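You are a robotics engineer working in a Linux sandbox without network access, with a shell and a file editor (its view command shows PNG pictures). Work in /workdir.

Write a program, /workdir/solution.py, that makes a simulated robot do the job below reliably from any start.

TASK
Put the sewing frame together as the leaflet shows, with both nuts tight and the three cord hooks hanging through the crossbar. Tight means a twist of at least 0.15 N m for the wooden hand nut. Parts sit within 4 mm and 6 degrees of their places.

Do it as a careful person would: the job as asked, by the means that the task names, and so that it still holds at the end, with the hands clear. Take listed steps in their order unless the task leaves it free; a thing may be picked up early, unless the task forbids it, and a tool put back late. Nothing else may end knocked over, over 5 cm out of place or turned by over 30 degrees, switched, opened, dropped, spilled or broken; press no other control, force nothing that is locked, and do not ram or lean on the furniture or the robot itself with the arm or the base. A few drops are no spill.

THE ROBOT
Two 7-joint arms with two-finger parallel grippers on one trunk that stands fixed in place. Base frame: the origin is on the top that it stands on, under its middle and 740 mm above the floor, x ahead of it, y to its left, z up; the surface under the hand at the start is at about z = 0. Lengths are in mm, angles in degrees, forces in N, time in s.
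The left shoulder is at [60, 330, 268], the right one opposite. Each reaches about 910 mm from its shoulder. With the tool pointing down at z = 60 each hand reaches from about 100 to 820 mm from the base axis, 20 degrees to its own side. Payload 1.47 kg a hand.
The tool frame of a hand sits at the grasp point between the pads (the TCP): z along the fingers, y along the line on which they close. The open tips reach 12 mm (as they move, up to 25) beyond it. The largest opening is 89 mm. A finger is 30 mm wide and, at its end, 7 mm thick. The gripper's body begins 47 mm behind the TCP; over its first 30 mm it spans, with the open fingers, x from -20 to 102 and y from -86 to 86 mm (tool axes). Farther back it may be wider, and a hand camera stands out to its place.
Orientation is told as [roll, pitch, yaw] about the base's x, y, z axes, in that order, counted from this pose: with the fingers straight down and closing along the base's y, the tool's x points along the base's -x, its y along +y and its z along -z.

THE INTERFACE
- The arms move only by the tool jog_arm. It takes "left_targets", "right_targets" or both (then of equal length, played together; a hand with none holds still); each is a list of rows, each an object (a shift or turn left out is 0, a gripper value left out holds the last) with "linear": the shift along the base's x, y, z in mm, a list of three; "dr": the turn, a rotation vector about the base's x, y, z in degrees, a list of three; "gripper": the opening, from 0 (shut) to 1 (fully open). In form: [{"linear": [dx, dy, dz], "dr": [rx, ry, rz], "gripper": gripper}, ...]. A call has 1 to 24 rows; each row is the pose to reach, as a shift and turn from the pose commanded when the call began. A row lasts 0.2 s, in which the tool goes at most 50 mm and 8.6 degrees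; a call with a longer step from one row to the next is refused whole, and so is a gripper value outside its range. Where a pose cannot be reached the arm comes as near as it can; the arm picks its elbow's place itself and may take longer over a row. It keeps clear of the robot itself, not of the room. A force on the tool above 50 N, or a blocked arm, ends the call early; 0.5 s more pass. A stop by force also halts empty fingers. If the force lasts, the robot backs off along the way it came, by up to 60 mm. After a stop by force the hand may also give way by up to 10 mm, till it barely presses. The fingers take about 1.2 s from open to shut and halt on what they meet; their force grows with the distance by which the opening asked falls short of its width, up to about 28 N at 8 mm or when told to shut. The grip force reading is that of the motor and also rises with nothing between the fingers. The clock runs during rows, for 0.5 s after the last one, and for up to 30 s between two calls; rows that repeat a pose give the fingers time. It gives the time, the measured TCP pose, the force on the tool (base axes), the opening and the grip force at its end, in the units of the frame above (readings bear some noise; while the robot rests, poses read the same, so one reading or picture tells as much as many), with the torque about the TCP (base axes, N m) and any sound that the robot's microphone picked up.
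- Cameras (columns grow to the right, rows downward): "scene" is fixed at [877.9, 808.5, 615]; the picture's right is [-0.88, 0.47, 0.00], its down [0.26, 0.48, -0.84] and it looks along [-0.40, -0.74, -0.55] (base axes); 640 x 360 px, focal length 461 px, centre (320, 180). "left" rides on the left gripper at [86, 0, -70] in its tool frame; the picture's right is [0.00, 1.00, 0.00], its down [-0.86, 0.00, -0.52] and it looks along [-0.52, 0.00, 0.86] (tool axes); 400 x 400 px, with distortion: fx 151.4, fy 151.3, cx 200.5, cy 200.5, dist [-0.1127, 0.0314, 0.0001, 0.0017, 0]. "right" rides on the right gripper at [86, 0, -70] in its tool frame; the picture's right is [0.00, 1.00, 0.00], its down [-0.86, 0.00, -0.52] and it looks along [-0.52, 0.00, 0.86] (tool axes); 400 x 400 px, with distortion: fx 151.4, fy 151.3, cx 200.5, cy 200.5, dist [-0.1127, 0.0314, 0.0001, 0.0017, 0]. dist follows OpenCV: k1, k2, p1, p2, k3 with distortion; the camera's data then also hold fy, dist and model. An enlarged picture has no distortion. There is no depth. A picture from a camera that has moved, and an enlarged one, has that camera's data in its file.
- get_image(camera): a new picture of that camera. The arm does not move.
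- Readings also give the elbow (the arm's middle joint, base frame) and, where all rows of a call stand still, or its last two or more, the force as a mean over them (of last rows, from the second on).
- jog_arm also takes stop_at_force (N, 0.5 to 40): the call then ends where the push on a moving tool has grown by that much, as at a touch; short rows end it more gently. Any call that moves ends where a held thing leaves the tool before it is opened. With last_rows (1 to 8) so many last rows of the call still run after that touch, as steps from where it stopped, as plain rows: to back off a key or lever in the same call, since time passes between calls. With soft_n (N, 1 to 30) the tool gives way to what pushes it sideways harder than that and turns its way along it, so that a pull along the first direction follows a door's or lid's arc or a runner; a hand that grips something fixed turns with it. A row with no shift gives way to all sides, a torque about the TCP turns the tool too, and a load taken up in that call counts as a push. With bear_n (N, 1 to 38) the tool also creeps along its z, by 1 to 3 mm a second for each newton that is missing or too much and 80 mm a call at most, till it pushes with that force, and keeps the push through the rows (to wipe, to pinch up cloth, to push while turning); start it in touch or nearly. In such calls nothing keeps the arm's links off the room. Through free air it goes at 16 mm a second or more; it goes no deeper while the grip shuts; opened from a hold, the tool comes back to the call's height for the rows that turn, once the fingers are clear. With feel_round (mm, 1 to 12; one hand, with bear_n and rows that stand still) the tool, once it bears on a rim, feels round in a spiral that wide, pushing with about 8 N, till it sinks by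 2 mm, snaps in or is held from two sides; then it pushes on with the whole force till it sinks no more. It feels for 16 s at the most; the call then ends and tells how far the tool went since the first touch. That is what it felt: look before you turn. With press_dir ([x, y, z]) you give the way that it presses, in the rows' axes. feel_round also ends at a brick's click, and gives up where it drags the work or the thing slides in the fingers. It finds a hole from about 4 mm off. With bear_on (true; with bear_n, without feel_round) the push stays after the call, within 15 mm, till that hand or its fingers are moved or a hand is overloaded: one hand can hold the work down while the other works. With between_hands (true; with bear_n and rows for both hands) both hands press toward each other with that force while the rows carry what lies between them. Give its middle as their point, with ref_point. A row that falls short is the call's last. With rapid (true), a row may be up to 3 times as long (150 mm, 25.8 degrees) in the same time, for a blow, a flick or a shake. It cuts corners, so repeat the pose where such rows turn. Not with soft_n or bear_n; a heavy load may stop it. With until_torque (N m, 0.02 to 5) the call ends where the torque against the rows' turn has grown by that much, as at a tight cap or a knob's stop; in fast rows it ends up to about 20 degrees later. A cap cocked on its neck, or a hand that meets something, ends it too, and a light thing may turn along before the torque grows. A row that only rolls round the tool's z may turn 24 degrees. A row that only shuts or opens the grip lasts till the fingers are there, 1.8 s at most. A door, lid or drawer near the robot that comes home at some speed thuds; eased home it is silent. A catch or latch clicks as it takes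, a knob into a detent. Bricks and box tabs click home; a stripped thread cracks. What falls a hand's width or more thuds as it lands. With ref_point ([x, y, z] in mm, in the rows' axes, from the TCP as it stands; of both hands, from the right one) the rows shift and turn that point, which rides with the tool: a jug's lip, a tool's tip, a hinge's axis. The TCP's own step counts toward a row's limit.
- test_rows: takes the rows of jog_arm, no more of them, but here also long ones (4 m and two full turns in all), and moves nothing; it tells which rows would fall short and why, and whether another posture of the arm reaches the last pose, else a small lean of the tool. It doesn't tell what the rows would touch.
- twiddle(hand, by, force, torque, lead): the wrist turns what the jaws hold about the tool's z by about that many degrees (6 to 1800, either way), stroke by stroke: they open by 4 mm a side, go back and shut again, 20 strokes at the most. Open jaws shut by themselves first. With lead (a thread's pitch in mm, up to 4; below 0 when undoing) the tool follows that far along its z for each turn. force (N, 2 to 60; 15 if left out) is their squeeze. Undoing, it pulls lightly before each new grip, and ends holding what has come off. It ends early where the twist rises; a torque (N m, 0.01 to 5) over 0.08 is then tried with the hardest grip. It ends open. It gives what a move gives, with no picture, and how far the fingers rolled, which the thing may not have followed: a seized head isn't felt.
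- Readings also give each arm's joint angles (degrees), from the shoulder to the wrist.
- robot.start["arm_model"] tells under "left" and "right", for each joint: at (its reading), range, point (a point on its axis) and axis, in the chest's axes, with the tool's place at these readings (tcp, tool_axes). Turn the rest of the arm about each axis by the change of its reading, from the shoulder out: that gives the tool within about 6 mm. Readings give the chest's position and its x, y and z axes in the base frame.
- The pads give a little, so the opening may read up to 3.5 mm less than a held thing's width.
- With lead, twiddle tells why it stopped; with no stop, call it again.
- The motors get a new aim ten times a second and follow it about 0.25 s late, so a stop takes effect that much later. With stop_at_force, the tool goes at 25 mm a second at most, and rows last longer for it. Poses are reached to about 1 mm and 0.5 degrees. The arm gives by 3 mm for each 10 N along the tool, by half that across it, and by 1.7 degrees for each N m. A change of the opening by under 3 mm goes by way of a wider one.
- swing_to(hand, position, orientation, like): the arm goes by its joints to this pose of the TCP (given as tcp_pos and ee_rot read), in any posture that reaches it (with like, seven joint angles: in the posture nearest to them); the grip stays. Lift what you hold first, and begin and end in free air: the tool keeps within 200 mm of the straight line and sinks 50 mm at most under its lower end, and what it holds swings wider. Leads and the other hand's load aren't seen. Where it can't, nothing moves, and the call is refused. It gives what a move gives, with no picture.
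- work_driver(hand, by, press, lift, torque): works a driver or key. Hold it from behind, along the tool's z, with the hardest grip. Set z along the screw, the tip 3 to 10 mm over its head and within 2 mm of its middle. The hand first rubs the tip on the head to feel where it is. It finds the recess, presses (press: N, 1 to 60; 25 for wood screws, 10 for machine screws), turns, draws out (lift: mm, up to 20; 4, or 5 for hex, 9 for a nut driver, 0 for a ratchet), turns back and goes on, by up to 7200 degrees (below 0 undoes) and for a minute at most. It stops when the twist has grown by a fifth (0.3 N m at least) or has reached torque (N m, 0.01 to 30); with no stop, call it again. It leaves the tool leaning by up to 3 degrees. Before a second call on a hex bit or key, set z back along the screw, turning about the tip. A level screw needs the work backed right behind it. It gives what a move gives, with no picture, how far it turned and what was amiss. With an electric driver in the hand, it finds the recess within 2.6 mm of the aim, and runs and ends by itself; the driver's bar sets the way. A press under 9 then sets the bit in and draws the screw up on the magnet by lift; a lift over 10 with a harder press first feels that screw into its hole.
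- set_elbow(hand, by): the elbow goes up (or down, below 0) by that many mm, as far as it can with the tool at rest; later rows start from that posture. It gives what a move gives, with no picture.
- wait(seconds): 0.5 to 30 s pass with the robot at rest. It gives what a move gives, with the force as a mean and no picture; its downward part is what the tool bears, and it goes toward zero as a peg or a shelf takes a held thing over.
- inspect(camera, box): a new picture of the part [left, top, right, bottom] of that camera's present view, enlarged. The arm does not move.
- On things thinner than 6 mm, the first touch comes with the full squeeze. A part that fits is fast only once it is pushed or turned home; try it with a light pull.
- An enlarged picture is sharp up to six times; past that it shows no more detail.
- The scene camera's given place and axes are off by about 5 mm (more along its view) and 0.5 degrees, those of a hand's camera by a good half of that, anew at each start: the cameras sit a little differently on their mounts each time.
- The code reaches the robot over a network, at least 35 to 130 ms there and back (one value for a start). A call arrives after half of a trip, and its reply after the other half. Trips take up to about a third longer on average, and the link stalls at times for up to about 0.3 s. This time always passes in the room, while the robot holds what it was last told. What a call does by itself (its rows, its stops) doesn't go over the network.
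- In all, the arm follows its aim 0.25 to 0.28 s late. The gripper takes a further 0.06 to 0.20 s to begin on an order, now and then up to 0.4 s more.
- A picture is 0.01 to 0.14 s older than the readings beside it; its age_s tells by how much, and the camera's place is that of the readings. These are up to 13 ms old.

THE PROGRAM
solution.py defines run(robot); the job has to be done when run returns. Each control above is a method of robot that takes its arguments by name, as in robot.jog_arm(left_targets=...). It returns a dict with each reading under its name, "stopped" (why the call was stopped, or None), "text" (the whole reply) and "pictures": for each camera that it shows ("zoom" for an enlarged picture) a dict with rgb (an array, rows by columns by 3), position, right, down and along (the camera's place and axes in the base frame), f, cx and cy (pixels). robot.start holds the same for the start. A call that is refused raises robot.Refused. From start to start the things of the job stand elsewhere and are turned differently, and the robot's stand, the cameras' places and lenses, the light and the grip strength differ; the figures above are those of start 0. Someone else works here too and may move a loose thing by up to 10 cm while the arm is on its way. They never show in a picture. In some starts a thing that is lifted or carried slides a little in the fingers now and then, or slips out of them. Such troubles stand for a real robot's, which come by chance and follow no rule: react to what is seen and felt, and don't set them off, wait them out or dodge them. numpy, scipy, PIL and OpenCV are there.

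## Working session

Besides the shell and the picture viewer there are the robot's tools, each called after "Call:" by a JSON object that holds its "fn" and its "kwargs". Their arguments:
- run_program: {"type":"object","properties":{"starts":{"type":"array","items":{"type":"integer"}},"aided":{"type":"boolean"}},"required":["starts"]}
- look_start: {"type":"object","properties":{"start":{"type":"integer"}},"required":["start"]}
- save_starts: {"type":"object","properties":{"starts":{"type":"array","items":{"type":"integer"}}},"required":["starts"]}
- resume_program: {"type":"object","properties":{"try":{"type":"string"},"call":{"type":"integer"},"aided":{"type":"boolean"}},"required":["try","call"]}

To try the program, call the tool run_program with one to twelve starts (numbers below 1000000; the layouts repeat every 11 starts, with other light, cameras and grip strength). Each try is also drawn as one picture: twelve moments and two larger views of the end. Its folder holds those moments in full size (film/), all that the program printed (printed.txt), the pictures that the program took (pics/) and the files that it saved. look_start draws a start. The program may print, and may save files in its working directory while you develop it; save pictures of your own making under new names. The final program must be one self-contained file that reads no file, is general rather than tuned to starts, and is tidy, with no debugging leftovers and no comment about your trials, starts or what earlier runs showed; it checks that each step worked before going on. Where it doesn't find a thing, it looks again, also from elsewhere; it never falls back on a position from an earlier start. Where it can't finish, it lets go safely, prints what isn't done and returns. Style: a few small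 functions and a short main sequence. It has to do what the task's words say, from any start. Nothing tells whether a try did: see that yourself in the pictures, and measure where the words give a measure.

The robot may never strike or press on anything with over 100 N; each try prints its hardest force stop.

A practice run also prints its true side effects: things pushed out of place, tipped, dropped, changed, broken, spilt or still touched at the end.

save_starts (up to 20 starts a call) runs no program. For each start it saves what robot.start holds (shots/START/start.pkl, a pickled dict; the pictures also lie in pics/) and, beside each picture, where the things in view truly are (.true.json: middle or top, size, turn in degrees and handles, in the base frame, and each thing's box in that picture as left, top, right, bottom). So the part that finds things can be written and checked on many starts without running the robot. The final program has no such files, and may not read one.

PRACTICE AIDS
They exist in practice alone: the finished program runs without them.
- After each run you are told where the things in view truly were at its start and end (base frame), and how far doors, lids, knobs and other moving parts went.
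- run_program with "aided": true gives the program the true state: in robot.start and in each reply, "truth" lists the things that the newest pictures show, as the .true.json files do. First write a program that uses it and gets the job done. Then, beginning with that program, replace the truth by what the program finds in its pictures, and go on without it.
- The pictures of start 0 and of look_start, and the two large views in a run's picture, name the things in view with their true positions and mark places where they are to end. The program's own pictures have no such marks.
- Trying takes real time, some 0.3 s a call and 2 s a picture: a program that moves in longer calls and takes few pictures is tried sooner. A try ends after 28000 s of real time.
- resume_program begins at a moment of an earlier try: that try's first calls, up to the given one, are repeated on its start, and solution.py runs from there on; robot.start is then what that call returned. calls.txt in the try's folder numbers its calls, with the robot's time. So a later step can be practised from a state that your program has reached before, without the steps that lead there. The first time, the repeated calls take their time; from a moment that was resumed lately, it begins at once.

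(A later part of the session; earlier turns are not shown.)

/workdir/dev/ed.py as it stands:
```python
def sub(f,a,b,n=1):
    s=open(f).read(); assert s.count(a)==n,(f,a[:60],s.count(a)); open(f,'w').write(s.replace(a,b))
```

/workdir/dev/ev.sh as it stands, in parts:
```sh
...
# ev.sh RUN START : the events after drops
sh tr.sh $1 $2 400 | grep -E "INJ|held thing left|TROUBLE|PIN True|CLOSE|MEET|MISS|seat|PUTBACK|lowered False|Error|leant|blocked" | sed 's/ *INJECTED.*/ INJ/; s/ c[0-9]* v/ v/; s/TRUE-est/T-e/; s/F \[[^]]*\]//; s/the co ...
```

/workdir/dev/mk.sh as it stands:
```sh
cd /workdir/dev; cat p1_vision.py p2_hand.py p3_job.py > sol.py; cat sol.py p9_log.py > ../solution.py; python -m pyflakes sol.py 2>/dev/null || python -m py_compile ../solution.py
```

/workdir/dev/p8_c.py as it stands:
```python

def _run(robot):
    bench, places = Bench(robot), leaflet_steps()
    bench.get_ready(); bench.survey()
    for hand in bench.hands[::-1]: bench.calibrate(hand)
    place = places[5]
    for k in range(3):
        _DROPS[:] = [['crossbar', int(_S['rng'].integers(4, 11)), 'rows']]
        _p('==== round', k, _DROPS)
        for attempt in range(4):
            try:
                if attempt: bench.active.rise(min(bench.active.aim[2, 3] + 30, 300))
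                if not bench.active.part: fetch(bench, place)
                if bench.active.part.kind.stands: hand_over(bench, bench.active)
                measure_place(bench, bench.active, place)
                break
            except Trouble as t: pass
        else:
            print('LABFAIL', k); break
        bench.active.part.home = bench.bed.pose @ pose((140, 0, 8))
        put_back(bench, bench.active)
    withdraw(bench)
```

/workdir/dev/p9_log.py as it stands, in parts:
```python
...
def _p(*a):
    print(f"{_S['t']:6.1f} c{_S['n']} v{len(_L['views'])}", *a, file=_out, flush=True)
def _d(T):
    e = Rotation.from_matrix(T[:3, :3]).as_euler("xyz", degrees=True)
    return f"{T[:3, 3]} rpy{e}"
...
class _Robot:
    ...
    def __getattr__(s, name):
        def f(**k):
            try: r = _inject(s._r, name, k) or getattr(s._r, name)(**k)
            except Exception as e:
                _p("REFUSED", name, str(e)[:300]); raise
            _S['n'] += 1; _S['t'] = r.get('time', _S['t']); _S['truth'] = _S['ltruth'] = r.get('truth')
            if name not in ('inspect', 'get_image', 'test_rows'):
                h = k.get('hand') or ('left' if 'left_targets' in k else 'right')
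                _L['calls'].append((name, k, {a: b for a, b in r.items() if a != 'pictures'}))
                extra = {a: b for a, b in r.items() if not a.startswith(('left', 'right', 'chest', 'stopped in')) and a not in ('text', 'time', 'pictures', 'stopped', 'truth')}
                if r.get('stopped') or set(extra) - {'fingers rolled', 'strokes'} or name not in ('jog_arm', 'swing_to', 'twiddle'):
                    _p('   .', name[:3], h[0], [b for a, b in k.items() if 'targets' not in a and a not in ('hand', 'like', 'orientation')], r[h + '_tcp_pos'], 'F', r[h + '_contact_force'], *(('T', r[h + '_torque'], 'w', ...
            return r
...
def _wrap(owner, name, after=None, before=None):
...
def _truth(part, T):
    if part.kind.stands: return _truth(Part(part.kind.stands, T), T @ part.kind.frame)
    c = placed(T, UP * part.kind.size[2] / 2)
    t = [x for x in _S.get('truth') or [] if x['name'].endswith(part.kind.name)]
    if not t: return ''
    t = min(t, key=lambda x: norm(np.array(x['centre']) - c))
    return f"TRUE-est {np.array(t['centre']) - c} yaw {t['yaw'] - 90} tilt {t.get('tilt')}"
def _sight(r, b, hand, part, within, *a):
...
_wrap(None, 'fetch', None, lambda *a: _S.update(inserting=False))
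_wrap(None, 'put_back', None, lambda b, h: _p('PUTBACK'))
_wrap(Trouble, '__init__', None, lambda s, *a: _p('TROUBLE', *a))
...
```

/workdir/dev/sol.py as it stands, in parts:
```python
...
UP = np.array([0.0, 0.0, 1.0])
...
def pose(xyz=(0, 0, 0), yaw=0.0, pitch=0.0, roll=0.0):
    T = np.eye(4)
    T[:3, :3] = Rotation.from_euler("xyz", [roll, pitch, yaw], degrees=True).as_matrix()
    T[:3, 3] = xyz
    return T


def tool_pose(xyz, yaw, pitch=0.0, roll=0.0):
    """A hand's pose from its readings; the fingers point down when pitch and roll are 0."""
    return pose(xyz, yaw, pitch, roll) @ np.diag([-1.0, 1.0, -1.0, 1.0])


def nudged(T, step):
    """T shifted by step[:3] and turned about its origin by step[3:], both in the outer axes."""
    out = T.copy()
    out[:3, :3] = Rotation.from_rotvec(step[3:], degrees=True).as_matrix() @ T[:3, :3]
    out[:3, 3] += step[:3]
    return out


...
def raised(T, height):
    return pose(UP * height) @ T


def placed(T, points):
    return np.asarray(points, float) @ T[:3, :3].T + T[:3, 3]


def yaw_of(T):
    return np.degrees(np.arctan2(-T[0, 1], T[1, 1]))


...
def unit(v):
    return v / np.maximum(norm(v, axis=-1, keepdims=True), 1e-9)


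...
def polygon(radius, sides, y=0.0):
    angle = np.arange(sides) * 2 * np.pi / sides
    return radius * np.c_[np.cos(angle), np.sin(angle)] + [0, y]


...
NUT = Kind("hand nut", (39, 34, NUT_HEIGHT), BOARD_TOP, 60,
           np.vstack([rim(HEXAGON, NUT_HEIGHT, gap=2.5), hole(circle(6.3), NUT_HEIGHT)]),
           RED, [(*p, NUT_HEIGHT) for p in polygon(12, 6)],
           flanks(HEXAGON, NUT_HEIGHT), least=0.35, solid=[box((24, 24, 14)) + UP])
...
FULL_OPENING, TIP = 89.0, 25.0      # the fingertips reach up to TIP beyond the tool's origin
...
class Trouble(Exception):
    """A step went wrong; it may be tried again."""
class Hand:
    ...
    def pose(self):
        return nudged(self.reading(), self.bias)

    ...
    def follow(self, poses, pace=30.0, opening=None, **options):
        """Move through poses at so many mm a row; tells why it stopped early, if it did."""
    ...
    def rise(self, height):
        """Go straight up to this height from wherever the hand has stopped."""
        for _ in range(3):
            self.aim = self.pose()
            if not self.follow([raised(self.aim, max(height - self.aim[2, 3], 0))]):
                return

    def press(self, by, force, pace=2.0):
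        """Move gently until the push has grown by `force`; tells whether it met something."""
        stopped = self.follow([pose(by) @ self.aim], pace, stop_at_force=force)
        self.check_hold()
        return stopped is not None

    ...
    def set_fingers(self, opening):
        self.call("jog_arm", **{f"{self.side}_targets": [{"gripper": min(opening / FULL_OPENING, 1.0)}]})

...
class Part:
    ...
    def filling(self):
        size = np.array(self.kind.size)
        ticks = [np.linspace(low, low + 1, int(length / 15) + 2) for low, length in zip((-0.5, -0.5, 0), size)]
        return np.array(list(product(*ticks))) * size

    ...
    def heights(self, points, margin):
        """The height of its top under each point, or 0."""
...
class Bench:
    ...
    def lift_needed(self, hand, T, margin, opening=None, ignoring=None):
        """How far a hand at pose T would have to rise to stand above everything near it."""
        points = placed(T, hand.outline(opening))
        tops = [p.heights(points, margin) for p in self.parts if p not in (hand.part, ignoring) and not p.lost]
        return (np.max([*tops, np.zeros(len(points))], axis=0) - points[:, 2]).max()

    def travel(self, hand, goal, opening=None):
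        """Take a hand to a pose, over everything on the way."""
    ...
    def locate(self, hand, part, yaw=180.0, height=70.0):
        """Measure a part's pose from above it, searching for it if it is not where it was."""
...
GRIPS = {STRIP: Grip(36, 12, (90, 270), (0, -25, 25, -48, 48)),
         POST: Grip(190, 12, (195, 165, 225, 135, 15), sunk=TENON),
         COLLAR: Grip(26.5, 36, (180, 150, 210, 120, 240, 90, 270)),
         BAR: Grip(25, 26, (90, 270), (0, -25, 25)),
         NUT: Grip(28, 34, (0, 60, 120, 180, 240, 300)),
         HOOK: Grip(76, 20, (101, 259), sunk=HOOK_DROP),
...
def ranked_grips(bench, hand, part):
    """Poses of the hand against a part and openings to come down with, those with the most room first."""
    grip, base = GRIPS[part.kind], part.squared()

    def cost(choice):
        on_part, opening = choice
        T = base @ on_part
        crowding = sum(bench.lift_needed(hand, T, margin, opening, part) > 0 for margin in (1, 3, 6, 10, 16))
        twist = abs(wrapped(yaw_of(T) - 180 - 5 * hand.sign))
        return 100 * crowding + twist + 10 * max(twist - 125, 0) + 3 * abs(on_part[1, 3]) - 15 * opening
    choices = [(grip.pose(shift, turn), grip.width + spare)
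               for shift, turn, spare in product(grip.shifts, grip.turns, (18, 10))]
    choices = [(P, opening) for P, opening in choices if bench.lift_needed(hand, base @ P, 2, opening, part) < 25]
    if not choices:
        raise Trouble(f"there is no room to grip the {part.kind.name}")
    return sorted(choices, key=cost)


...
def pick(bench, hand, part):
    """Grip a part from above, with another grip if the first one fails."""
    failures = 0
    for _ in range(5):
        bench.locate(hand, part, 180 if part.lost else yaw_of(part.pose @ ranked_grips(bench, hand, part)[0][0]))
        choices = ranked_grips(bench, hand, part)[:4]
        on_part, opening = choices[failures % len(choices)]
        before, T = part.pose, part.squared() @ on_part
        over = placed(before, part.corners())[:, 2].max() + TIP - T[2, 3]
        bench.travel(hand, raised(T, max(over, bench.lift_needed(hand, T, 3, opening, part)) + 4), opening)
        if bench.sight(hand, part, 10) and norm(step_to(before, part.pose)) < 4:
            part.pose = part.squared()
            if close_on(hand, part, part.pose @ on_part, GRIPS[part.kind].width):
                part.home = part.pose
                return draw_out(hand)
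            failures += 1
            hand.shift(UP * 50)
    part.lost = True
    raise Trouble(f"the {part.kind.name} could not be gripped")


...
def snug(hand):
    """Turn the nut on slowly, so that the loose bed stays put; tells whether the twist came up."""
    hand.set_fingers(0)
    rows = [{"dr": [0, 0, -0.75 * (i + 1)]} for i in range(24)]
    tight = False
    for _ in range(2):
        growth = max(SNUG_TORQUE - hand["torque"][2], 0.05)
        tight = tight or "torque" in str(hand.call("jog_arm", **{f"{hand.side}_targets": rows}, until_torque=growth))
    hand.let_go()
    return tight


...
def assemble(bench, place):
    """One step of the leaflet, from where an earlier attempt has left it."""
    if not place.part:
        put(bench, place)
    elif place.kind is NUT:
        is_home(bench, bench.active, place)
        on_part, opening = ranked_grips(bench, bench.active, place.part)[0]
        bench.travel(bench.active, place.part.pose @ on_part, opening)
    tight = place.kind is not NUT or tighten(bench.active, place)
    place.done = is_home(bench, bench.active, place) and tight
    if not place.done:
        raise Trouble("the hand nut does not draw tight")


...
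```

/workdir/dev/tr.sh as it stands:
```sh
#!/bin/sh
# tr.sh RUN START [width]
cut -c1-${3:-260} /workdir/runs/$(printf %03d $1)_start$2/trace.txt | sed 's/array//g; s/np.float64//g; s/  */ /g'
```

```bash
cd /workdir/dev; for s in 0 1 2 3 4 5; do echo "-- $s"; sh tr.sh 33 $s 230 | grep -E "round|INJ|PIN|TROUBLE|CLOSE|MISS" | sed 's/ *INJECTED.*/ INJ/; s/ c[0-9]* v/ v/; s/TRUE-est/T-e/; s/F \[[^]]*\]//' | cut -c1-190; done
```

```text
-- 0
 12.0 v12 MISS l upright 10 [ 382.6 -159.8 16. ] -0.2
 98.2 v28 ==== round 0 [['crossbar', 7, 'rows']]
 119.7 v30 . jog l [] [493.3, 126.9, 279.7]  INJ
 121.3 v30 TROUBLE the crossbar slipped out of the fingers
 147.7 v34 PIN True crossbar [507.9 131.9 20. ] rpy[0. 0. 0.4] -> [509.3 131.7 16.6] rpy[ -0.1 -21.1 0.4] T-e [ 0.2 -0.7 -0.1] yaw 0.0 tilt 23
 186.5 v38 ==== round 1 [['crossbar', 8, 'rows']]
 203.8 v40 . jog l [] [493.0, 126.1, 279.6]  INJ
 205.4 v40 TROUBLE the crossbar slipped out of the fingers
 231.1 v44 PIN True crossbar [503.2 127.5 12. ] rpy[0. 0. 0.4] -> [503.5 127.7 12. ] rpy[0. 0. 0.5] T-e [ 0.5 -0.7 0. ] yaw 1.0 tilt 180
 270.2 v48 ==== round 2 [['crossbar', 5, 'rows']]
 282.3 v50 . jog l [] [516.2, 125.8, 279.1]  INJ
 283.9 v50 TROUBLE the crossbar slipped out of the fingers
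 310.8 v54 PIN True crossbar [537.7 127.7 20. ] rpy[0. 0. 0.4] -> [537.8 127.8 20. ] rpy[0. 0. 0.5] T-e [ 0.2 -0.8 0. ] yaw 1.0 tilt 180
-- 1
 100.0 v28 ==== round 0 [['crossbar', 6, 'rows']]
 123.7 v30 . jog r [] [491.5, -74.6, 280.5]  INJ
 125.3 v30 TROUBLE the crossbar slipped out of the fingers
 152.1 v34 PIN True crossbar [541.3 -74.1 20. ] rpy[0. 0. 0.2] -> [541.3 -74.3 20. ] rpy[0. 0. 0.2] T-e [-0.3 0.3 0. ] yaw 0.0 tilt 0
 195.7 v38 ==== round 1 [['crossbar', 7, 'rows']]
 209.0 v40 . jog r [] [492.7, -73.4, 279.7]  INJ
 210.6 v40 TROUBLE the crossbar slipped out of the fingers
 237.3 v44 PIN True crossbar [499.7 -73.7 12. ] rpy[0. 0. 1.1] -> [499.6 -73.8 12. ] rpy[0. 0. 1.1] T-e [-0.6 -0.2 0. ] yaw 1.0 tilt 0
 280.8 v48 ==== round 2 [['crossbar', 10, 'rows']]
 295.7 v50 . jog r [] [494.0, -72.5, 279.9]  INJ
 297.2 v50 TROUBLE the crossbar slipped out of the fingers
 323.4 v54 PIN True crossbar [491.9 -70. 12. ] rpy[0. 0. 0.1] -> [492. -70.3 12. ] rpy[0. 0. 0.1] T-e [-1. 0.3 0. ] yaw 0.0 tilt 0
 323.4 v54 TROUBLE there is no room to grip the crossbar
 340.9 v54 TROUBLE there is no room to grip the crossbar
 341.9 v54 TROUBLE there is no room to grip the crossbar
-- 2
 99.3 v28 ==== round 0 [['crossbar', 7, 'rows']]
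 117.9 v30 . jog l [] [492.6, 26.5, 281.4]  INJ
 119.5 v30 TROUBLE the crossbar slipped out of the fingers
 145.2 v34 PIN True crossbar L [473.4 28.8 12. ] rpy[0. 0. 0.1] -> L [472.9 29.2 12. ] rpy[ 0.1 -0.6 -179.9] T-e [ 1. 0.8 -0. ] yaw 0.0 tilt 90
 145.2 v34 TROUBLE there is no room to grip the crossbar
 161.4 v34 TROUBLE there is no room to grip the crossbar
 162.3 v34 TROUBLE there is no room to grip the crossbar
-- 3
 102.0 v28 ==== round 0 [['crossbar', 9, 'rows']]
 121.0 v30 . jog l [] [494.6, 25.7, 278.1]  INJ
 122.8 v30 TROUBLE the crossbar slipped out of the fingers
 150.0 v34 PIN True crossbar [492.6 26.4 12. ] rpy[0. 0. 0.1] -> [492.5 26.1 12. ] rpy[0. 0. 0.1] T-e [-0.5 -0.1 0. ] yaw 0.0 tilt 0
 150.0 v34 TROUBLE there is no room to grip the crossbar
 167.9 v34 TROUBLE there is no room to grip the crossbar
 169.1 v34 TROUBLE there is no room to grip the crossbar
-- 4
 102.4 v28 ==== round 0 [['crossbar', 4, 'rows']]
 119.8 v30 . jog l [] [539.4, 26.7, 259.8]  INJ
 121.4 v30 TROUBLE the crossbar slipped out of the fingers
 149.0 v34 PIN True crossbar [539.6 28.7 20. ] rpy[ 0. 0. 179.3] -> [539.5 28.7 20. ] rpy[ 0. 0. 179.3] T-e [-0.5 -0.7 0. ] yaw -1.0 tilt 0
 189.2 v38 ==== round 1 [['crossbar', 5, 'rows']]
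 204.1 v40 . jog l [] [514.9, 27.8, 279.9]  INJ
 205.7 v40 TROUBLE the crossbar slipped out of the fingers
 232.6 v44 PIN True crossbar [539.7 30.3 20. ] rpy[ 0. 0. 179.3] -> [539.6 30.3 20. ] rpy[ 0. 0. 179.3] T-e [-0.6 -0.3 0. ] yaw -1.0 tilt 0
 274.2 v48 ==== round 2 [['crossbar', 8, 'rows']]
 287.6 v50 . jog l [] [493.4, 25.4, 278.1]  INJ
 289.3 v50 TROUBLE the crossbar slipped out of the fingers
 316.6 v54 PIN True crossbar [487.7 27.9 12. ] rpy[ 0. 0. 179.2] -> [487.4 27.8 12. ] rpy[ 0. 0. 179.2] T-e [-0.4 -0.8 0. ] yaw -1.0 tilt 0
 316.6 v54 TROUBLE there is no room to grip the crossbar
 334.0 v54 TROUBLE there is no room to grip the crossbar
 335.0 v54 TROUBLE there is no room to grip the crossbar
-- 5
 99.3 v28 ==== round 0 [['crossbar', 5, 'rows']]
 127.1 v30 . jog r [] [515.6, -71.5, 278.3]  INJ
 128.6 v30 TROUBLE the crossbar slipped out of the fingers
 155.3 v34 PIN True crossbar [536.4 -74.5 20. ] rpy[0. 0. 0.4] -> [536.5 -74.7 20. ] rpy[0. 0. 0.4] T-e [-0.5 0.7 0. ] yaw 0.0 tilt 0
 198.9 v38 ==== round 1 [['crossbar', 10, 'rows']]
 213.3 v40 . jog r [] [494.4, -73.4, 280.7]  INJ
 214.8 v40 TROUBLE the crossbar slipped out of the fingers
 241.2 v44 PIN True crossbar [492.6 -73.7 12. ] rpy[ 0. 0. 179.6] -> [492.5 -73.7 12. ] rpy[ 0. 0. -0.4] T-e [0.5 0.7 0. ] yaw 0.0 tilt 0
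 263.2 v45 TROUBLE there is no room to grip the crossbar
 265.5 v45 TROUBLE there is no room to grip the crossbar
 266.5 v45 TROUBLE there is no room to grip the crossbar
```

```bash
cd /workdir/runs; for d in 0*_start*; do [ -f $d/trace.txt ] || continue; if grep -q "held thing left" $d/trace.txt; then echo "== $d: $(tr '\n' ' ' < $d/printed.txt | cut -c1-230)"; grep -E "held thing left|PIN True" $d/trace.txt | head -4 | sed 's/stopped in row.*//; s/F \[[^]]*\]//; s/  */ /g' | cut -c1-170; fi; done 2>/dev/null | tail -90
```

```text
== 014_start6: the fence strip slipped out of the fingers pped in row 1 (left hand): the held thing left the tool; the commanded pose is now the measured one  end 117.8 
 117.8 c60 v31 . jog l [] [495.3, 27.1, 110.7] 
 117.8 c60 v31 TROUBLE the left hand did not get there: 
<run_path>.Trouble: the left hand did not get there: 
== 014_start7: the fence strip slipped out of the fingers end 843.1 
 109.0 c56 v31 . jog l [] [520.5, 82.4, 113.5] 
== 015_start6: Trying again: the upright slipped out of the fingers Trying again: the upright is nowhere to be seen Trying again: the upright is nowhere to be seen Trying again: the upright is nowhere to be seen Trying again: the upright is nowh
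 212.2 c124 v53 . jog r [] [433.8, -85.1, 251.6] 
== 017_start0: end 433.8 
 394.0 c236 v82 . jog l [8] [353.1, 326.6, 118.9] 
 407.4 c244 v85 PIN True cord hook [352. 328.1 27. ] rpy[0. 0. 0.] -> [352.7 328.1 27.5] rpy[ 0. 0. -0.] TRUE-est [ 0.3 -1.1 -1. ] yaw 0.0 tilt 0
== 022_start2: Trying again: the fence strip slipped out of the fingers. Trying again: the fence strip does not go into its place. Trying again: the right hand did not get there: stopped in row 11 (right hand): the arm was blocked (upper arm on 
 113.0 c53 v30 . jog l [] [499.5, 207.3, 120.5] 
 135.3 c63 v34 PIN True fence strip L [527.9 273. 12. ] rpy[ 0. 0. -0.3] -> L [528. 273.3 12. ] rpy[ 0. 0. -0.3] TRUE-est [1. 0.7 0.1] yaw 0.0 tilt 90
 808.8 c430 v93 PIN True hand nut [391.7 236. 12. ] rpy[0. 0. 4.] -> [391.7 236.4 12. ] rpy[0. 0. 4.8] TRUE-est [0.3 0.6 0. ] yaw 5.0 tilt 0
1068.4 c498 v105 PIN True cord hook L [535. -24.2 12. ] rpy[ 0. 0. -95.9] -> L [534.6 -24.4 12. ] rpy[ 0. 0. -95.6] TRUE-est [0.2 1.4 0.2] yaw -6.0 tilt 81
== 022_start3: Trying again: the cord hook slipped out of the fingers. Trying again: the cord hook slipped out of the fingers. Trying again: the crossbar cannot be made out. Trying again: the crossbar cannot be made out. Trying again: the cord h
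 829.1 c330 v83 PIN True cord hook [354.6 227.3 27. ] rpy[0. 0. 0.] -> [355. 227.5 27. ] rpy[0. 0. 0.] TRUE-est [-1. -0.5 -0.5] yaw 2.0 tilt 0
 931.9 c373 v94 PIN True cord hook L [524.5 25.7 12. ] rpy[ 0. 0. -80.5] -> L [524.1 25.5 12. ] rpy[ 0. 0. -80.5] TRUE-est [-1.2 -0.5 0.2] yaw 8.0 tilt 81
1034.5 c418 v110 . jog r [] [523.8, 25.5, 153.6] 
1100.0 c441 v116 PIN True cord hook L [417.4 269.8 12. ] rpy[ 0. 0. -114.6] -> L [417.8 270.1 12. ] rpy[ 0. 0. -114.3] TRUE-est [-0.9 -1. 0.2] yaw -26.0 tilt 81
== 022_start6: Trying again: the upright slipped out of the fingers. Trying again: the upright does not sit in its place. Trying again: the crossbar slipped out of the fingers. Trying again: the cord hook slipped out of the fingers. Trying again
 188.3 c95 v40 . jog r [] [435.6, 137.2, 254.8] 
 235.6 c115 v47 PIN True upright [500.7 137.7 16. ] rpy[0. 0. 0.] -> [500.3 137.5 12. ] rpy[0. 0. 0.] TRUE-est [-0.3 0.5 0. ] yaw 0.0 tilt 0
 444.9 c236 v75 . jog l [] [539.0, 25.8, 228.6] 
 468.8 c246 v79 PIN True crossbar [531.7 27.9 20. ] rpy[ 0. 0. 179.3] -> [531.9 27.8 20. ] rpy[ 0. 0. 179.3] TRUE-est [0.1 1.2 0. ] yaw -1.0 tilt 0
== 027_start3: Giving up: LABFAIL. Not done: fence strip, upright, upright, collar, collar, crossbar, hand nut, hand nut, cord hook, cord hook, cord hook end 493.6 
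 118.8 c55 v30 . jog l [] [461.4, 149.8, 124.2] 
 142.4 c65 v34 PIN True fence strip [514.9 246.1 0. ] rpy[0. 0. 3.7] -> [518.4 242. 12. ] rpy[0. 0. 3.7] TRUE-est [-0.4 0. 0. ] yaw 2.0 tilt 0
 175.4 c75 v39 PIN True fence strip [580.6 251.6 12. ] rpy[ 0. 0. 10.6] -> [579.9 249.4 12. ] rpy[0. 0. 9.8] TRUE-est [-0.9 -0.4 0. ] yaw 8.0 tilt 0
== 027_start8: Giving up: LABFAIL. Not done: crossbar, hand nut, hand nut, cord hook, cord hook, cord hook end 465.8 
 117.3 c54 v30 . jog l [] [492.4, 98.6, 122.6] 
 139.8 c64 v34 PIN True fence strip [536.9 172.5 12. ] rpy[ 0. 0. -0.3] -> [536.5 172.7 12. ] rpy[ 0. 0. -0.5] TRUE-est [0.5 0.3 0. ] yaw 0.0 tilt 0
== 029_start58: Trying again: the upright slipped out of the fingers. Trying again: the right hand did not get there: None. Trying again: the right hand did not get there: None. Trying again: the right hand did not get there: None. Trying again: 
 194.7 c99 v40 . jog r [] [499.4, 140.1, 259.3] 
== 029_start59: Trying again: the upright slipped out of the fingers. Trying again: the upright does not sit in its place. Trying again: the crossbar slipped out of the fingers. end 1023.1 
 184.4 c85 v40 . jog r [] [433.3, 137.5, 257.6] 
 230.2 c105 v47 PIN True upright [485.7 137.2 12. ] rpy[0. 0. 0.] -> [486. 137.3 12. ] rpy[0. 0. 0.] 
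 415.0 c205 v75 . jog l [] [531.3, 26.6, 266.6] 
 439.4 c215 v79 PIN True crossbar [573.3 26. 12. ] rpy[0. 0. 0.] -> [570.3 26. 16. ] rpy[ 0.1 15.2 -0. ] 
== 030_start58: Trying again: the fence strip slipped out of the fingers. end 935.3 
 126.7 c55 v30 . jog l [] [511.6, 226.8, 123.2] 
 151.0 c65 v34 PIN True fence strip L [549.6 271.5 12. ] rpy[ 0. 0. 178.7] -> L [549. 271.1 12. ] rpy[ 0. 0. 178.7] 
== 030_start70: Trying again: the cord hook slipped out of the fingers. end 934.4 
 778.8 c306 v79 . jog l [8] [353.2, 226.8, 144.7] 
 814.4 c316 v83 PIN True cord hook [353.1 227.6 27. ] rpy[0. 0. 0.] -> [352.8 227.5 27. ] rpy[0. 0. 0.] 
== 030_start71: Trying again: the collar slipped out of the fingers. end 945.4 
 269.4 c133 v50 . jog r [] [479.5, -151.4, 292.7] 
 285.7 c143 v54 PIN True collar [ 499.8 -236.4 12. ] rpy[0. 0. 0.] -> [ 500. -236.1 12. ] rpy[0. 0. 0.] 
== 030_start72: Trying again: the fence strip slipped out of the fingers. Trying again: the crossbar slipped out of the fingers. Trying again: the crossbar cannot be made out. Trying again: there is no room to grip the crossbar. Trying again: the
 127.8 c55 v30 . jog l [] [505.8, 221.9, 120.5] 
 151.1 c65 v34 PIN True fence strip [538.6 272.1 12. ] rpy[ 0. 0. -0.1] -> [538.8 272.2 12. ] rpy[ 0. 0. -0.] 
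 387.9 c204 v68 . jog l [] [533.8, 27.2, 268.0] 
 410.7 c214 v72 PIN True crossbar [617.5 47.9 20. ] rpy[ 0. 0. -180.] -> [524.6 27.4 10.5] rpy[-3.2 25.9 0.5] 
== 030_start75: Trying again: the fence strip slipped out of the fingers. end 938.0 
 124.5 c53 v30 . jog l [] [499.7, 207.5, 121.6] 
 148.4 c63 v34 PIN True fence strip [510.2 270.5 12. ] rpy[ 0. 0. -0.7] -> [510.5 270.6 12. ] rpy[ 0. 0. -0.8] 
== 030_start78: Trying again: the crossbar slipped out of the fingers. end 935.0 
 334.1 c178 v62 . jog r [] [513.7, -71.0, 279.1] 
 358.1 c188 v66 PIN True crossbar [536.6 -73.5 20. ] rpy[0. 0. 1.] -> [536.6 -73.5 20. ] rpy[0. 0. 1.] 
```

```bash
cd /workdir/dev; sh tr.sh 29 64 200 | grep -E "mount|crossbar|hook|TROUBLE|stand" | tail -42 | cut -c1-170; sh tr.sh 29 64 200 | grep -E "mount|rack|stand"; ls /workdir/runs/029_start64/film
```

```text
 12.3 c12 v6 sight l crossbar 20 [536.2 28.7 20. ] 0.2
 12.3 c13 v7 sight l hook rack 20 [350.6 272.9 12. ] 0.2
 12.3 c14 v8 sight l cord hook 10 [350.7 227.9 27. ] 0.2
 12.3 c15 v9 sight l cord hook 10 [350.4 272.7 27. ] 0.2
 12.3 c16 v10 sight l cord hook 10 [350.5 317.9 27. ] 0.2
 12.3 c17 v11 sight r stand 20 [ 390.1 -218.3 12. ] 0.2
 81.5 c34 v23 mount right [1.48, 2.67, -0.77, 0.12, -0.05, -0.03] [398.4 26.3 12. ] rpy[0. 0. 0.1]
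 107.8 c46 v28 mount left [2.07, -1.39, -1.8, 0.1, -0.1, -0.06] [398. 26.3 12. ] rpy[0. 0. 0.2]
 307.3 c170 v60 ==== crossbar 0
 317.2 c174 v61 sight l crossbar 15 [538.1 26. 20. ] 0.2
 320.8 c176 v62 sight l crossbar 10 [538.1 26. 20. ] 0.2
 328.3 c181 v64 grasp crossbar 0.72 moved [ 0.2 0.3 -0. 0. -0. -0. ] w 26.0 yaw 0.2 
 345.4 c189 v65 seat crossbar -0.1 [-1.2 -0.5 -0.1 -0.1 0.5 0.2] 
 535.4 c236 v70 . jog l [0.34] [433.0, -85.3, 237.0] F [0.2, 0.1, 0.5] stopped in row 20 (left hand): the torque grew by the amount asked; the commanded pose is now the m
 732.2 c290 v76 . jog l [0.34] [433.0, 139.0, 236.6] F [0.1, 0.1, 0.1] stopped in row 23 (left hand): the torque grew by the amount asked; the commanded pose is now the m
 736.0 c294 v77 ==== cord hook -50.0
 740.6 c296 v78 sight l cord hook 15 [352.9 226.1 27. ] 0.2
 742.8 c298 v79 sight l cord hook 10 [352.9 225.9 27. ] 0.2
 757.2 c304 v79 TROUBLE the cord hook slipped out of the fingers
 758.3 c305 v79 ==== cord hook -50.0
 758.3 c305 v79 SEARCH cord hook [496.6 -23.7 238.2] rpy[0. 0. 0.2]
 798.8 c315 v83 PIN False cord hook [532.9 -51.6 0. ] rpy[0. 0. 0.] ->
 816.5 c321 v86 PIN False cord hook [493.2 -38.2 0. ] rpy[0. 0. 0.] ->
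 834.5 c327 v89 PIN False cord hook L [479. -65.4 48. ] rpy[ 0. 0. -4.5] ->
 851.7 c333 v92 PIN False cord hook L [477.7 -17.4 48. ] rpy[ 0. 0. 165.3] ->
 887.9 c341 v96 PIN True cord hook [475.1 -41.1 27. ] rpy[0. 0. 0.] -> [487.4 -37.3 11.3] rpy[ -3.5 -30.4 4. ] 
 887.9 c341 v96 TROUBLE there is no room to grip the cord hook
 896.2 c342 v96 ==== cord hook -50.0
 896.2 c342 v96 TROUBLE there is no room to grip the cord hook
 897.1 c343 v96 ==== cord hook -50.0
 897.1 c343 v96 TROUBLE there is no room to grip the cord hook
 898.1 c344 v96 ==== cord hook -50.0
 898.1 c344 v96 TROUBLE there is no room to grip the cord hook
 899.1 c345 v96 ==== cord hook -50.0
 899.1 c345 v96 TROUBLE there is no room to grip the cord hook
 900.2 c346 v96 ==== cord hook -50.0
 900.2 c346 v96 TROUBLE there is no room to grip the cord hook
 900.2 c346 v96 TROUBLE the cord hook could not be put in its place
 12.3 c13 v7 sight l hook rack 20 [350.6 272.9 12. ] 0.2
 12.3 c17 v11 sight r stand 20 [ 390.1 -218.3 12. ] 0.2
 81.5 c34 v23 mount right [1.48, 2.67, -0.77, 0.12, -0.05, -0.03] [398.4 26.3 12. ] rpy[0. 0. 0.1]
 107.8 c46 v28 mount left [2.07, -1.39, -1.8, 0.1, -0.1, -0.06] [398. 26.3 12. ] rpy[0. 0. 0.2]
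 535.4 c236 v70 . jog l [0.34] [433.0, -85.3, 237.0] F [0.2, 0.1, 0.5] stopped in row 20 (left hand): the torque grew by the amount asked; the commanded pose is now the measured one 
 732.2 c290 v76 . jog l [0.34] [433.0, 139.0, 236.6] F [0.1, 0.1, 0.1] stopped in row 23 (left hand): the torque grew by the amount asked; the commanded pose is now the measured one 
00_0s.png
01_28s.png
02_78s.png
03_112s.png
04_160s.png
05_204s.png
06_284s.png
07_354s.png
08_506s.png
09_629s.png
10_835s.png
11_905s.png
```

```bash
cd /workdir/dev; mkdir -p old33; cp p1_vision.py p2_hand.py p3_job.py sol.py old33/; python - <<'E'
from ed import sub
sub('p3_job.py','''    choices = [(P, opening) for P, opening in choices if bench.lift_needed(hand, base @ P, 2, opening, part) < 25]
    if not choices:
        raise Trouble(f"there is no room to grip the {part.kind.name}")
    return sorted(choices, key=cost)
''','''    return sorted([c for c in choices if bench.lift_needed(hand, base @ c[0], 2, c[1], part) < 25], key=cost)


def drag_clear(bench, hand, part):
    """Draw a part that has fallen too close to others into the open, with the shut fingertips pressed on it."""
    points, others = placed(part.pose, part.filling()), [p for p in bench.parts if p is not part and not p.lost]
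    way = min(np.c_[polygon(45, 8), np.zeros(8)], key=lambda by: sum(
        np.maximum(p.heights(points + by, margin), points[:, 2].min()).mean() for p in others for margin in (5, 30, 60)))
    spot = pose((*placed(part.pose, part.kind.probes).mean(axis=0)[:2], points[:, 2].max()))
    poses = [nudged(spot, np.r_[0, 0, 0, lean * np.cross(UP, unit(way))]) @ tool_pose(UP * TIP, yaw)
             for lean in (0, 20, 35) for yaw in (180, 90, 270)]
    free = [T for T in poses if bench.lift_needed(hand, T, 2, 0, part) < 0]
    if not free:
        raise Trouble(f"there is no room to grip the {part.kind.name}")
    bench.travel(hand, raised(free[0], 40), 0)
    hand.set_fingers(0)
    if hand.press(-UP * 65, 3, 3):
        hand.follow([pose(way) @ hand.aim], 4, bear_n=5, press_dir=[0, 0, -1])
    hand.rise(280)
    hand.set_fingers(50)
    part.pose, part.lost = pose(way) @ part.pose, True
''')
sub('p3_job.py','''        bench.locate(hand, part, 180 if part.lost else yaw_of(part.pose @ ranked_grips(bench, hand, part)[0][0]))
        choices = ranked_grips(bench, hand, part)[:4]
''','''        choices = [] if part.lost else ranked_grips(bench, hand, part)
        bench.locate(hand, part, yaw_of(part.pose @ choices[0][0]) if choices else 180)
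        choices = ranked_grips(bench, hand, part)[:4]
        if not choices:
            drag_clear(bench, hand, part)
            continue
''')
sub('p3_job.py','''        on_part, opening = ranked_grips(bench, bench.active, place.part)[0]
        bench.travel(bench.active, place.part.pose @ on_part, opening)
''','''        turn = 60 * round((180 - yaw_of(place.part.pose)) / 60)
        bench.travel(bench.active, place.part.pose @ GRIPS[NUT].pose(0, turn), GRIPS[NUT].width + 18)
''')
sub('p9_log.py',"_wrap(None, 'put_back'","_wrap(None, 'drag_clear', None, lambda b, h, p: _p('DRAG', p.kind.name, 'L' * bool(p.kind.stands), _d(p.pose)))\n_wrap(None, 'put_back'")
sub('p9_log.py',"if r.get('stopped') or set(extra)","if r.get('stopped') or 'bear_n' in k or set(extra)")
sub('p8_c.py',"integers(4, 11)","integers(8, 12)")
sub('p8_c.py',"range(3):\n        _DROPS","range(2):\n        _DROPS")
E
sh mk.sh; cat p8_c.py >> ../solution.py
```

```text
(no output)
```

Call:
{"fn": "run_program", "kwargs": {"starts": [2,3], "aided": true}}

```text
start 2: the program ran to its end; ended at 411 s after 154 calls; force stops 1, the hardest at 50 N; side effects: none; picture: runs/034_start2/film.png
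truly, at the start (base frame, mm): upright middle [388.0, -258.0, 121.0], turned 90.0 degrees; upright middle [388.0, -178.0, 121.0], turned 90.0 degrees; collar middle [513.0, -258.0, 18.0], turned 90.0 degrees; collar middle [513.0, -178.0, 18.0], turned 90.0 degrees; crossbar middle [538.0, 27.0, 27.0], turned 90.0 degrees; cord hook middle [353.0, 227.0, 57.0], turned 90.0 degrees; cord hook middle [353.0, 272.0, 57.0], turned 90.0 degrees; cord hook middle [353.0, 317.0, 57.0], turned 90.0 degrees; fence strip middle [538.0, 272.0, 23.0], turned 90.0 degrees; wooden hand nut middle [453.0, 232.0, 20.0], turned 90.0 degrees; wooden hand nut middle [453.0, 312.0, 20.0], turned 90.0 degrees; frame bed middle [398.0, 27.0, 30.0], turned 90.0 degrees; leaflet middle [171.0, 10.0, 133.0], turned 87.0 degrees; green work board middle [448.0, 27.0, 38.0], turned 90.0 degrees
truly, at the end (base frame, mm): upright middle [388.0, -258.0, 121.0], turned 90.0 degrees; upright middle [388.0, -178.0, 121.0], turned 90.0 degrees; collar middle [513.0, -258.0, 18.0], turned 90.0 degrees; collar middle [513.0, -178.0, 18.0], turned 90.0 degrees; crossbar middle [536.0, 26.0, 27.0], turned 90.0 degrees; cord hook middle [353.0, 227.0, 57.0], turned 90.0 degrees; cord hook middle [353.0, 272.0, 57.0], turned 90.0 degrees; cord hook middle [353.0, 317.0, 57.0], turned 90.0 degrees; fence strip middle [538.0, 272.0, 23.0], turned 90.0 degrees; wooden hand nut middle [453.0, 232.0, 20.0], turned 90.0 degrees; wooden hand nut middle [453.0, 312.0, 20.0], turned 90.0 degrees; blue paste cloth middle [267.0, 670.0, 27.0]
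end 410.7

start 3: the program ran to its end; ended at 128 s after 61 calls; force stops 0; side effects: none; picture: runs/034_start3/film.png
truly, at the start (base frame, mm): upright middle [388.0, -258.0, 121.0], turned 90.0 degrees; upright middle [388.0, -178.0, 121.0], turned 90.0 degrees; collar middle [513.0, -258.0, 18.0], turned 90.0 degrees; collar middle [513.0, -178.0, 18.0], turned 90.0 degrees; crossbar middle [538.0, 27.0, 27.0], turned 90.0 degrees; cord hook middle [353.0, 227.0, 57.0], turned 90.0 degrees; cord hook middle [353.0, 272.0, 57.0], turned 90.0 degrees; cord hook middle [353.0, 317.0, 57.0], turned 90.0 degrees; fence strip middle [538.0, 272.0, 23.0], turned 90.0 degrees; wooden hand nut middle [453.0, 232.0, 20.0], turned 90.0 degrees; wooden hand nut middle [453.0, 312.0, 20.0], turned 90.0 degrees; frame bed middle [398.0, 27.0, 30.0], turned 90.0 degrees; leaflet middle [175.0, 22.0, 133.0], turned 90.0 degrees; green work board middle [448.0, 27.0, 38.0], turned 90.0 degrees
truly, at the end (base frame, mm): upright middle [388.0, -258.0, 121.0], turned 90.0 degrees; upright middle [388.0, -178.0, 121.0], turned 90.0 degrees; collar middle [513.0, -258.0, 18.0], turned 90.0 degrees; collar middle [513.0, -178.0, 18.0], turned 90.0 degrees; crossbar middle [495.0, 28.0, 19.0], turned 90.0 degrees; cord hook middle [353.0, 227.0, 57.0], turned 90.0 degrees; cord hook middle [353.0, 272.0, 57.0], turned 90.0 degrees; cord hook middle [353.0, 317.0, 57.0], turned 90.0 degrees; fence strip middle [538.0, 272.0, 23.0], turned 90.0 degrees; wooden hand nut middle [453.0, 232.0, 20.0], turned 90.0 degrees; wooden hand nut middle [453.0, 312.0, 20.0], turned 90.0 degrees; green work board middle [448.0, 27.0, 38.0], turned 90.0 degrees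; frame bed middle [398.0, 27.0, 30.0], turned 90.0 degrees; leaflet middle [175.0, 22.0, 133.0], turned 90.0 degrees
kind.name} slipped out of the fingers")
<run_path>.Trouble: the crossbar slipped out of the fingers

end 127.6
```

```bash
cd /workdir/dev; sh tr.sh 34 2 260 | sed -n '18,$p' | grep -vE "sight . frame|grasp"; sh tr.sh 34 3 200 | tail -20
```

```text
 99.4 c46 v28 mount left [0.33, -0.15, -1.03, -0.4, -0.18, -0.11] [397.4 26.3 12. ] rpy[0. 0. 0.2]
 99.4 c46 v28 ==== round 0 [['crossbar', 10, 'rows']]
 103.9 c48 v29 sight l crossbar 15 [537.5 26.7 20. ] 0.2
 107.3 c50 v30 sight l crossbar 10 [537.7 27. 20. ] 0.2
 117.3 c54 v30 . jog l [] [493.1, 26.6, 278.7] F [-0.3, 0.3, -0.5] INJECTED: left the tool 
 118.8 c55 v30 TROUBLE the crossbar slipped out of the fingers
 119.8 c56 v30 SEARCH crossbar [492.1 27.2 254.1] rpy[0.1 0.2 0.3]
 145.1 c64 v34 PIN True crossbar [493. 27.6 12. ] rpy[0. 0. 0.4] -> [493. 27.4 12. ] rpy[0. 0. 0.3] TRUE-est [1. 0.6 0. ] yaw 0.0 tilt 0
 162.7 c66 v35 sight l crossbar 15 [493. 27.5 12. ] 0.3
 165.7 c67 v35 . jog l [] [493.6, 27.1, 64.2] F [-0.2, 0.4, 1.0] stopped in row 5 (left hand): the force on the tool passed its limit at 50 N (the readings are from after the stop); the commanded pose is now the measured one {'stops so far': '1, the hardest
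 165.7 c67 v35 TROUBLE the left hand did not get there: stopped in row 5 (left hand): the force on the tool passed its limit at 50 N (the readings are from after the stop); the commanded pose is now the measured one
 166.9 c68 v35 . jog l [] [493.4, 26.9, 93.6] F [-1.0, 0.5, 0.3] None {'stops so far': '1, the hardest at 50 N'}
 168.3 c69 v35 . jog l [] [493.7, 27.3, 95.9] F [0.0, -0.3, 0.1] None {'stops so far': '1, the hardest at 50 N'}
 168.3 c70 v36 sight l crossbar 15 [493.3 27.6 12. ] 0.4
 171.1 c71 v36 . jog l [] [495.1, 27.2, 58.3] F [3.2, -1.1, -0.7] None {'stops so far': '1, the hardest at 50 N'}
 171.1 c72 v37 sight l crossbar 10 [493.4 27.6 12. ] 0.4
 174.2 c73 v37 . jog l [6] [493.9, 28.8, 36.7] F [1.6, 0.9, 5.5] None {'stops so far': '1, the hardest at 50 N'}
 175.2 c74 v37 . jog l [] [494.0, 28.7, 36.7] F [-0.5, 3.2, 6.4] None {'stops so far': '1, the hardest at 50 N'}
 176.1 c75 v37 . jog l [] [493.9, 28.7, 36.7] F [1.0, 3.3, 6.3] None {'stops so far': '1, the hardest at 50 N'}
 177.1 c76 v37 . jog l [] [494.3, 27.7, 36.6] F [0.8, 2.6, 5.7] None {'stops so far': '1, the hardest at 50 N'}
 178.5 c77 v37 . jog l [] [493.2, 25.6, 37.2] F [-1.6, 1.5, 7.9] None {'stops so far': '1, the hardest at 50 N'}
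 181.1 c78 v37 . jog l [] [493.2, 25.3, 277.4] F [-0.7, 0.1, 0.6] stopped in row 11 (left hand): the held thing left the tool; the commanded pose is now the measured one {'heard': 'thud', 'stops so far': '1, the hardest at 50 N'}
 182.7 c79 v37 . jog l [] [493.2, 25.3, 277.2] F [0.2, 0.0, 0.1] None {'stops so far': '1, the hardest at 50 N'}
 182.7 c79 v37 TROUBLE the crossbar slipped out of the fingers
 183.6 c80 v37 . jog l [] [493.5, 26.2, 299.3] F [0.9, -0.1, 0.5] None {'stops so far': '1, the hardest at 50 N'}
 183.6 c80 v37 SEARCH crossbar [492.7 27.1 252.2] rpy[-0.4 -0.7 0.4]
 187.4 c81 v37 . jog l [] [493.7, 26.8, 281.9] F [-0.1, -0.2, -0.3] None {'stops so far': '1, the hardest at 50 N'}
 202.6 c83 v38 . jog l [] [492.7, 27.1, 135.5] F [0.0, 1.0, -0.5] None {'stops so far': '1, the hardest at 50 N'}
 206.0 c85 v39 . jog l [] [492.6, 26.9, 135.8] F [0.0, 0.7, -0.1] None {'stops so far': '1, the hardest at 50 N'}
 209.5 c87 v40 . jog l [] [492.9, 26.3, 135.8] F [0.0, -0.4, -0.6] None {'stops so far': '1, the hardest at 50 N'}
 209.5 c88 v41 PIN True crossbar [492.1 27. 12. ] rpy[0. 0. 0.4] -> [492.2 26.8 12. ] rpy[0. 0. 0.4] TRUE-est [0.8 0.2 0. ] yaw 0.0 tilt 0
 230.0 c89 v41 . jog l [] [491.9, 26.5, 95.4] F [0.9, 0.0, 0.3] None {'stops so far': '1, the hardest at 50 N'}
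 230.0 c90 v42 sight l crossbar 15 [492.3 27.1 12. ] 0.4
 233.5 c91 v42 . jog l [] [493.1, 26.3, 77.5] F [-0.6, -0.1, -0.6] None {'stops so far': '1, the hardest at 50 N'}
 233.5 c92 v43 sight l crossbar 10 [492.4 27.2 12. ] 0.4
 237.9 c93 v43 . jog l [6] [493.6, 28.3, 37.0] F [2.0, 0.8, 0.6] None {'stops so far': '1, the hardest at 50 N'}
 238.8 c94 v43 . jog l [] [493.5, 27.6, 36.7] F [1.0, 1.7, 2.3] None {'stops so far': '1, the hardest at 50 N'}
 240.7 c95 v43 . jog l [] [492.5, 26.2, 37.1] F [-0.1, -0.6, 3.4] None {'stops so far': '1, the hardest at 50 N'}
 243.3 c96 v43 . jog l [] [494.2, 26.1, 280.0] F [-1.1, 0.2, -1.0] None {'stops so far': '1, the hardest at 50 N'}
 243.3 c98 v45 PUTBACK
 247.3 c99 v45 . jog l [] [535.2, 26.5, 70.9] F [0.5, -0.1, -1.0] None {'stops so far': '1, the hardest at 50 N'}
 251.0 c100 v45 . jog l [5] [535.8, 25.6, 45.0] F [-0.3, -0.3, 0.3] {'stops so far': '1, the hardest at 50 N'}
 252.2 c101 v45 . jog l [] [535.3, 25.3, 44.9] F [-1.1, -0.4, 0.7] None {'stops so far': '1, the hardest at 50 N'}
 253.3 c102 v45 . jog l [] [534.2, 26.4, 100.5] F [0.1, 0.3, 0.0] None {'stops so far': '1, the hardest at 50 N'}
 253.3 c102 v45 ==== round 1 [['crossbar', 10, 'rows']]
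 254.7 c103 v45 . jog l [] [536.5, 26.8, 104.4] F [0.1, -0.4, -0.5] None {'stops so far': '1, the hardest at 50 N'}
 254.7 c104 v46 sight l crossbar 15 [534.6 26.5 20. ] 0.4
 257.9 c105 v46 . jog l [] [535.1, 26.2, 63.0] F [-0.3, -0.1, -0.3] None {'stops so far': '1, the hardest at 50 N'}
 257.9 c106 v47 sight l crossbar 10 [535. 26.6 20. ] 0.4
 261.0 c107 v47 . jog l [6] [536.4, 26.5, 45.6] F [0.6, -0.4, 0.7] None {'stops so far': '1, the hardest at 50 N'}
 262.0 c108 v47 . jog l [] [536.4, 26.7, 44.2] F [-0.2, 0.1, 0.4] None {'stops so far': '1, the hardest at 50 N'}
 263.3 c109 v47 . jog l [] [536.5, 26.6, 44.3] F [-0.2, 0.6, 0.1] None {'stops so far': '1, the hardest at 50 N'}
 267.9 c110 v47 . jog l [] [490.9, 25.7, 279.2] F [0.2, 0.0, 0.7] INJECTED: left the tool {'stops so far': '1, the hardest at 50 N'}
 269.6 c111 v47 . jog l [] [491.0, 25.8, 280.0] F [0.3, 0.5, 0.3] None {'stops so far': '1, the hardest at 50 N'}
 269.6 c111 v47 TROUBLE the crossbar slipped out of the fingers
 270.6 c112 v47 . jog l [] [491.2, 25.3, 298.8] F [0.7, -0.9, -0.3] None {'stops so far': '1, the hardest at 50 N'}
 270.6 c112 v47 SEARCH crossbar [490.1 25.7 254.9] rpy[-0. -0.1 -0.1]
 274.4 c113 v47 . jog l [] [492.3, 25.1, 280.6] F [0.0, 0.3, -0.2] None {'stops so far': '1, the hardest at 50 N'}
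 291.7 c115 v48 . jog l [] [489.9, 25.6, 134.9] F [0.0, -0.2, 0.1] None {'stops so far': '1, the hardest at 50 N'}
 295.1 c117 v49 . jog l [] [491.1, 27.2, 136.2] F [0.0, 0.1, 0.2] None {'stops so far': '1, the hardest at 50 N'}
 298.6 c119 v50 . jog l [] [489.9, 25.6, 135.4] F [-0.6, 0.6, 0.7] None {'stops so far': '1, the hardest at 50 N'}
 298.6 c120 v51 PIN True crossbar [489.2 25.6 12. ] rpy[0. 0. 0.1] -> [489. 25.6 12. ] rpy[0. 0. 0.] TRUE-est [1. 0.4 0. ] yaw 0.0 tilt 0
 320.9 c121 v51 . jog l [] [489.8, 25.3, 95.9] F [-0.7, 0.5, -0.6] None {'stops so far': '1, the hardest at 50 N'}
 320.9 c122 v52 sight l crossbar 15 [489. 25.3 12. ] 0.0
 320.9 c122 v52 DRAG crossbar [489. 25.3 12. ] rpy[0. 0. 0.]
 324.4 c123 v52 . jog l [] [490.3, 24.8, 91.2] F [-0.6, -0.3, -0.1] None {'stops so far': '1, the hardest at 50 N'}
 325.1 c124 v52 . jog l [] [490.3, 24.8, 91.3] F [-0.8, -0.2, 0.1] None {'stops so far': '1, the hardest at 50 N'}
 328.9 c125 v52 . jog l [3] [489.6, 25.4, 50.4] F [-0.4, 0.8, 1.7] {'stops so far': '1, the hardest at 50 N'}
 332.0 c126 v52 . jog l [5, [0, 0, -1]] [534.6, 26.0, 48.2] F [-0.4, -0.8, 0.6] None {'stops so far': '1, the hardest at 50 N'}
 334.4 c127 v52 . jog l [] [532.6, 24.2, 281.5] F [0.6, 0.0, 0.3] None {'stops so far': '1, the hardest at 50 N'}
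 335.9 c128 v52 . jog l [] [532.6, 24.2, 281.3] F [0.7, 0.1, 0.1] None {'stops so far': '1, the hardest at 50 N'}
 335.9 c128 v52 SEARCH crossbar [534. 25.3 12. ] rpy[0. 0. 0.]
 337.3 c129 v52 . jog l [] [532.9, 24.3, 283.1] F [-0.6, 0.0, -0.2] None {'stops so far': '1, the hardest at 50 N'}
 352.9 c131 v53 . jog l [] [504.7, 25.3, 137.2] F [0.1, 0.0, 1.0] None {'stops so far': '1, the hardest at 50 N'}
 356.3 c133 v54 . jog l [] [505.0, 25.3, 136.1] F [0.0, 0.0, -0.4] None {'stops so far': '1, the hardest at 50 N'}
 359.7 c135 v55 . jog l [] [504.7, 25.7, 136.2] F [-0.1, 0.4, -0.2] None {'stops so far': '1, the hardest at 50 N'}
 359.7 c136 v56 PIN True crossbar [504.3 24.9 12. ] rpy[0. 0. 0.2] -> [504.3 25.2 12. ] rpy[0. 0. 0.2] TRUE-est [0.7 0.8 0. ] yaw 0.0 tilt 0
 380.8 c137 v56 . jog l [] [506.7, 25.3, 95.4] F [0.7, 0.1, 0.5] None {'stops so far': '1, the hardest at 50 N'}
 380.8 c138 v57 sight l crossbar 15 [504.5 24.9 12. ] 0.2
 386.4 c139 v57 . jog l [] [505.9, 24.4, 54.3] F [-0.6, 0.2, -0.4] None {'stops so far': '1, the hardest at 50 N'}
 386.4 c140 v58 sight l crossbar 10 [504.9 25.6 12. ] 0.2
 389.5 c141 v58 . jog l [6] [504.2, 27.1, 36.9] F [0.5, -0.6, 0.1] None {'stops so far': '1, the hardest at 50 N'}
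 390.5 c142 v58 . jog l [] [505.7, 25.2, 37.0] F [0.6, 0.7, -0.6] None {'stops so far': '1, the hardest at 50 N'}
 391.8 c143 v58 . jog l [] [505.2, 24.9, 37.1] F [-3.1, -0.2, 0.9] None {'stops so far': '1, the hardest at 50 N'}
 394.4 c144 v58 . jog l [] [491.8, 26.3, 279.4] F [1.4, 0.2, -0.6] None {'stops so far': '1, the hardest at 50 N'}
 394.4 c146 v60 PUTBACK
 398.3 c147 v60 . jog l [] [535.1, 26.4, 68.8] F [0.3, -0.2, -1.0] None {'stops so far': '1, the hardest at 50 N'}
 402.1 c148 v60 . jog l [5] [535.6, 25.4, 45.1] F [0.4, -0.6, 0.7] {'stops so far': '1, the hardest at 50 N'}
 403.3 c149 v60 . jog l [] [535.0, 26.2, 45.2] F [-0.4, 0.3, -0.8] None {'stops so far': '1, the hardest at 50 N'}
 404.5 c150 v60 . jog l [] [535.6, 26.3, 100.4] F [-0.4, 0.2, 0.2] None {'stops so far': '1, the hardest at 50 N'}
 409.0 c151 v60 . jog l [] [390.2, 398.8, 340.6] F [0.2, 0.1, 0.4] None {'stops so far': '1, the hardest at 50 N'}
 410.7 c152 v60 . swi l [[389.3532516179241, 398.7705761742181, 340.4637532004126]] [389.7, 398.8, 340.3] F [0.6, 0.3, -0.2] T [-0.02, 0.01, -0.01] w 41.6 None {'stops so far': '1, the hardest at 50 N'}
 410.7 c152 v60 end cpu 183.21588838
 ~~~~^^^^^^^^^^^^^^^
 File "solution.py", line 1547, in _run
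 put_back(bench, bench.active)
 ~~~~~~~~^^^^^^^^^^^^^^^^^^^^^
 File "solution.py", line 1462, in g
 r = f(*a, **k)
 File "solution.py", line 1282, in put_back
 bench.travel(hand, held_at(hand, raised(part.home, sunk + 25)))
 ~~~~~~~~~~~~^^^^^^^^^^^^^^^^^^^^^^^^^^^^^^^^^^^^^^^^^^^^^^^^^^^
 File "solution.py", line 737, in travel
 hand.go(*way, goal, pace=35, opening=opening)
 ~~~~~~~^^^^^^^^^^^^^^^^^^^^^^^^^^^^^^^^^^^^^^
 File "solution.py", line 587, in go
 self.check_hold()
 ~~~~~~~~~~~~~~~^^
 File "solution.py", line 627, in check_hold
 raise Trouble(f"the {part.kind.name} slipped out of the fingers")
<run_path>.Trouble: the crossbar slipped out of the fingers

 127.6 c60 v32 end cpu 47.397068145
```

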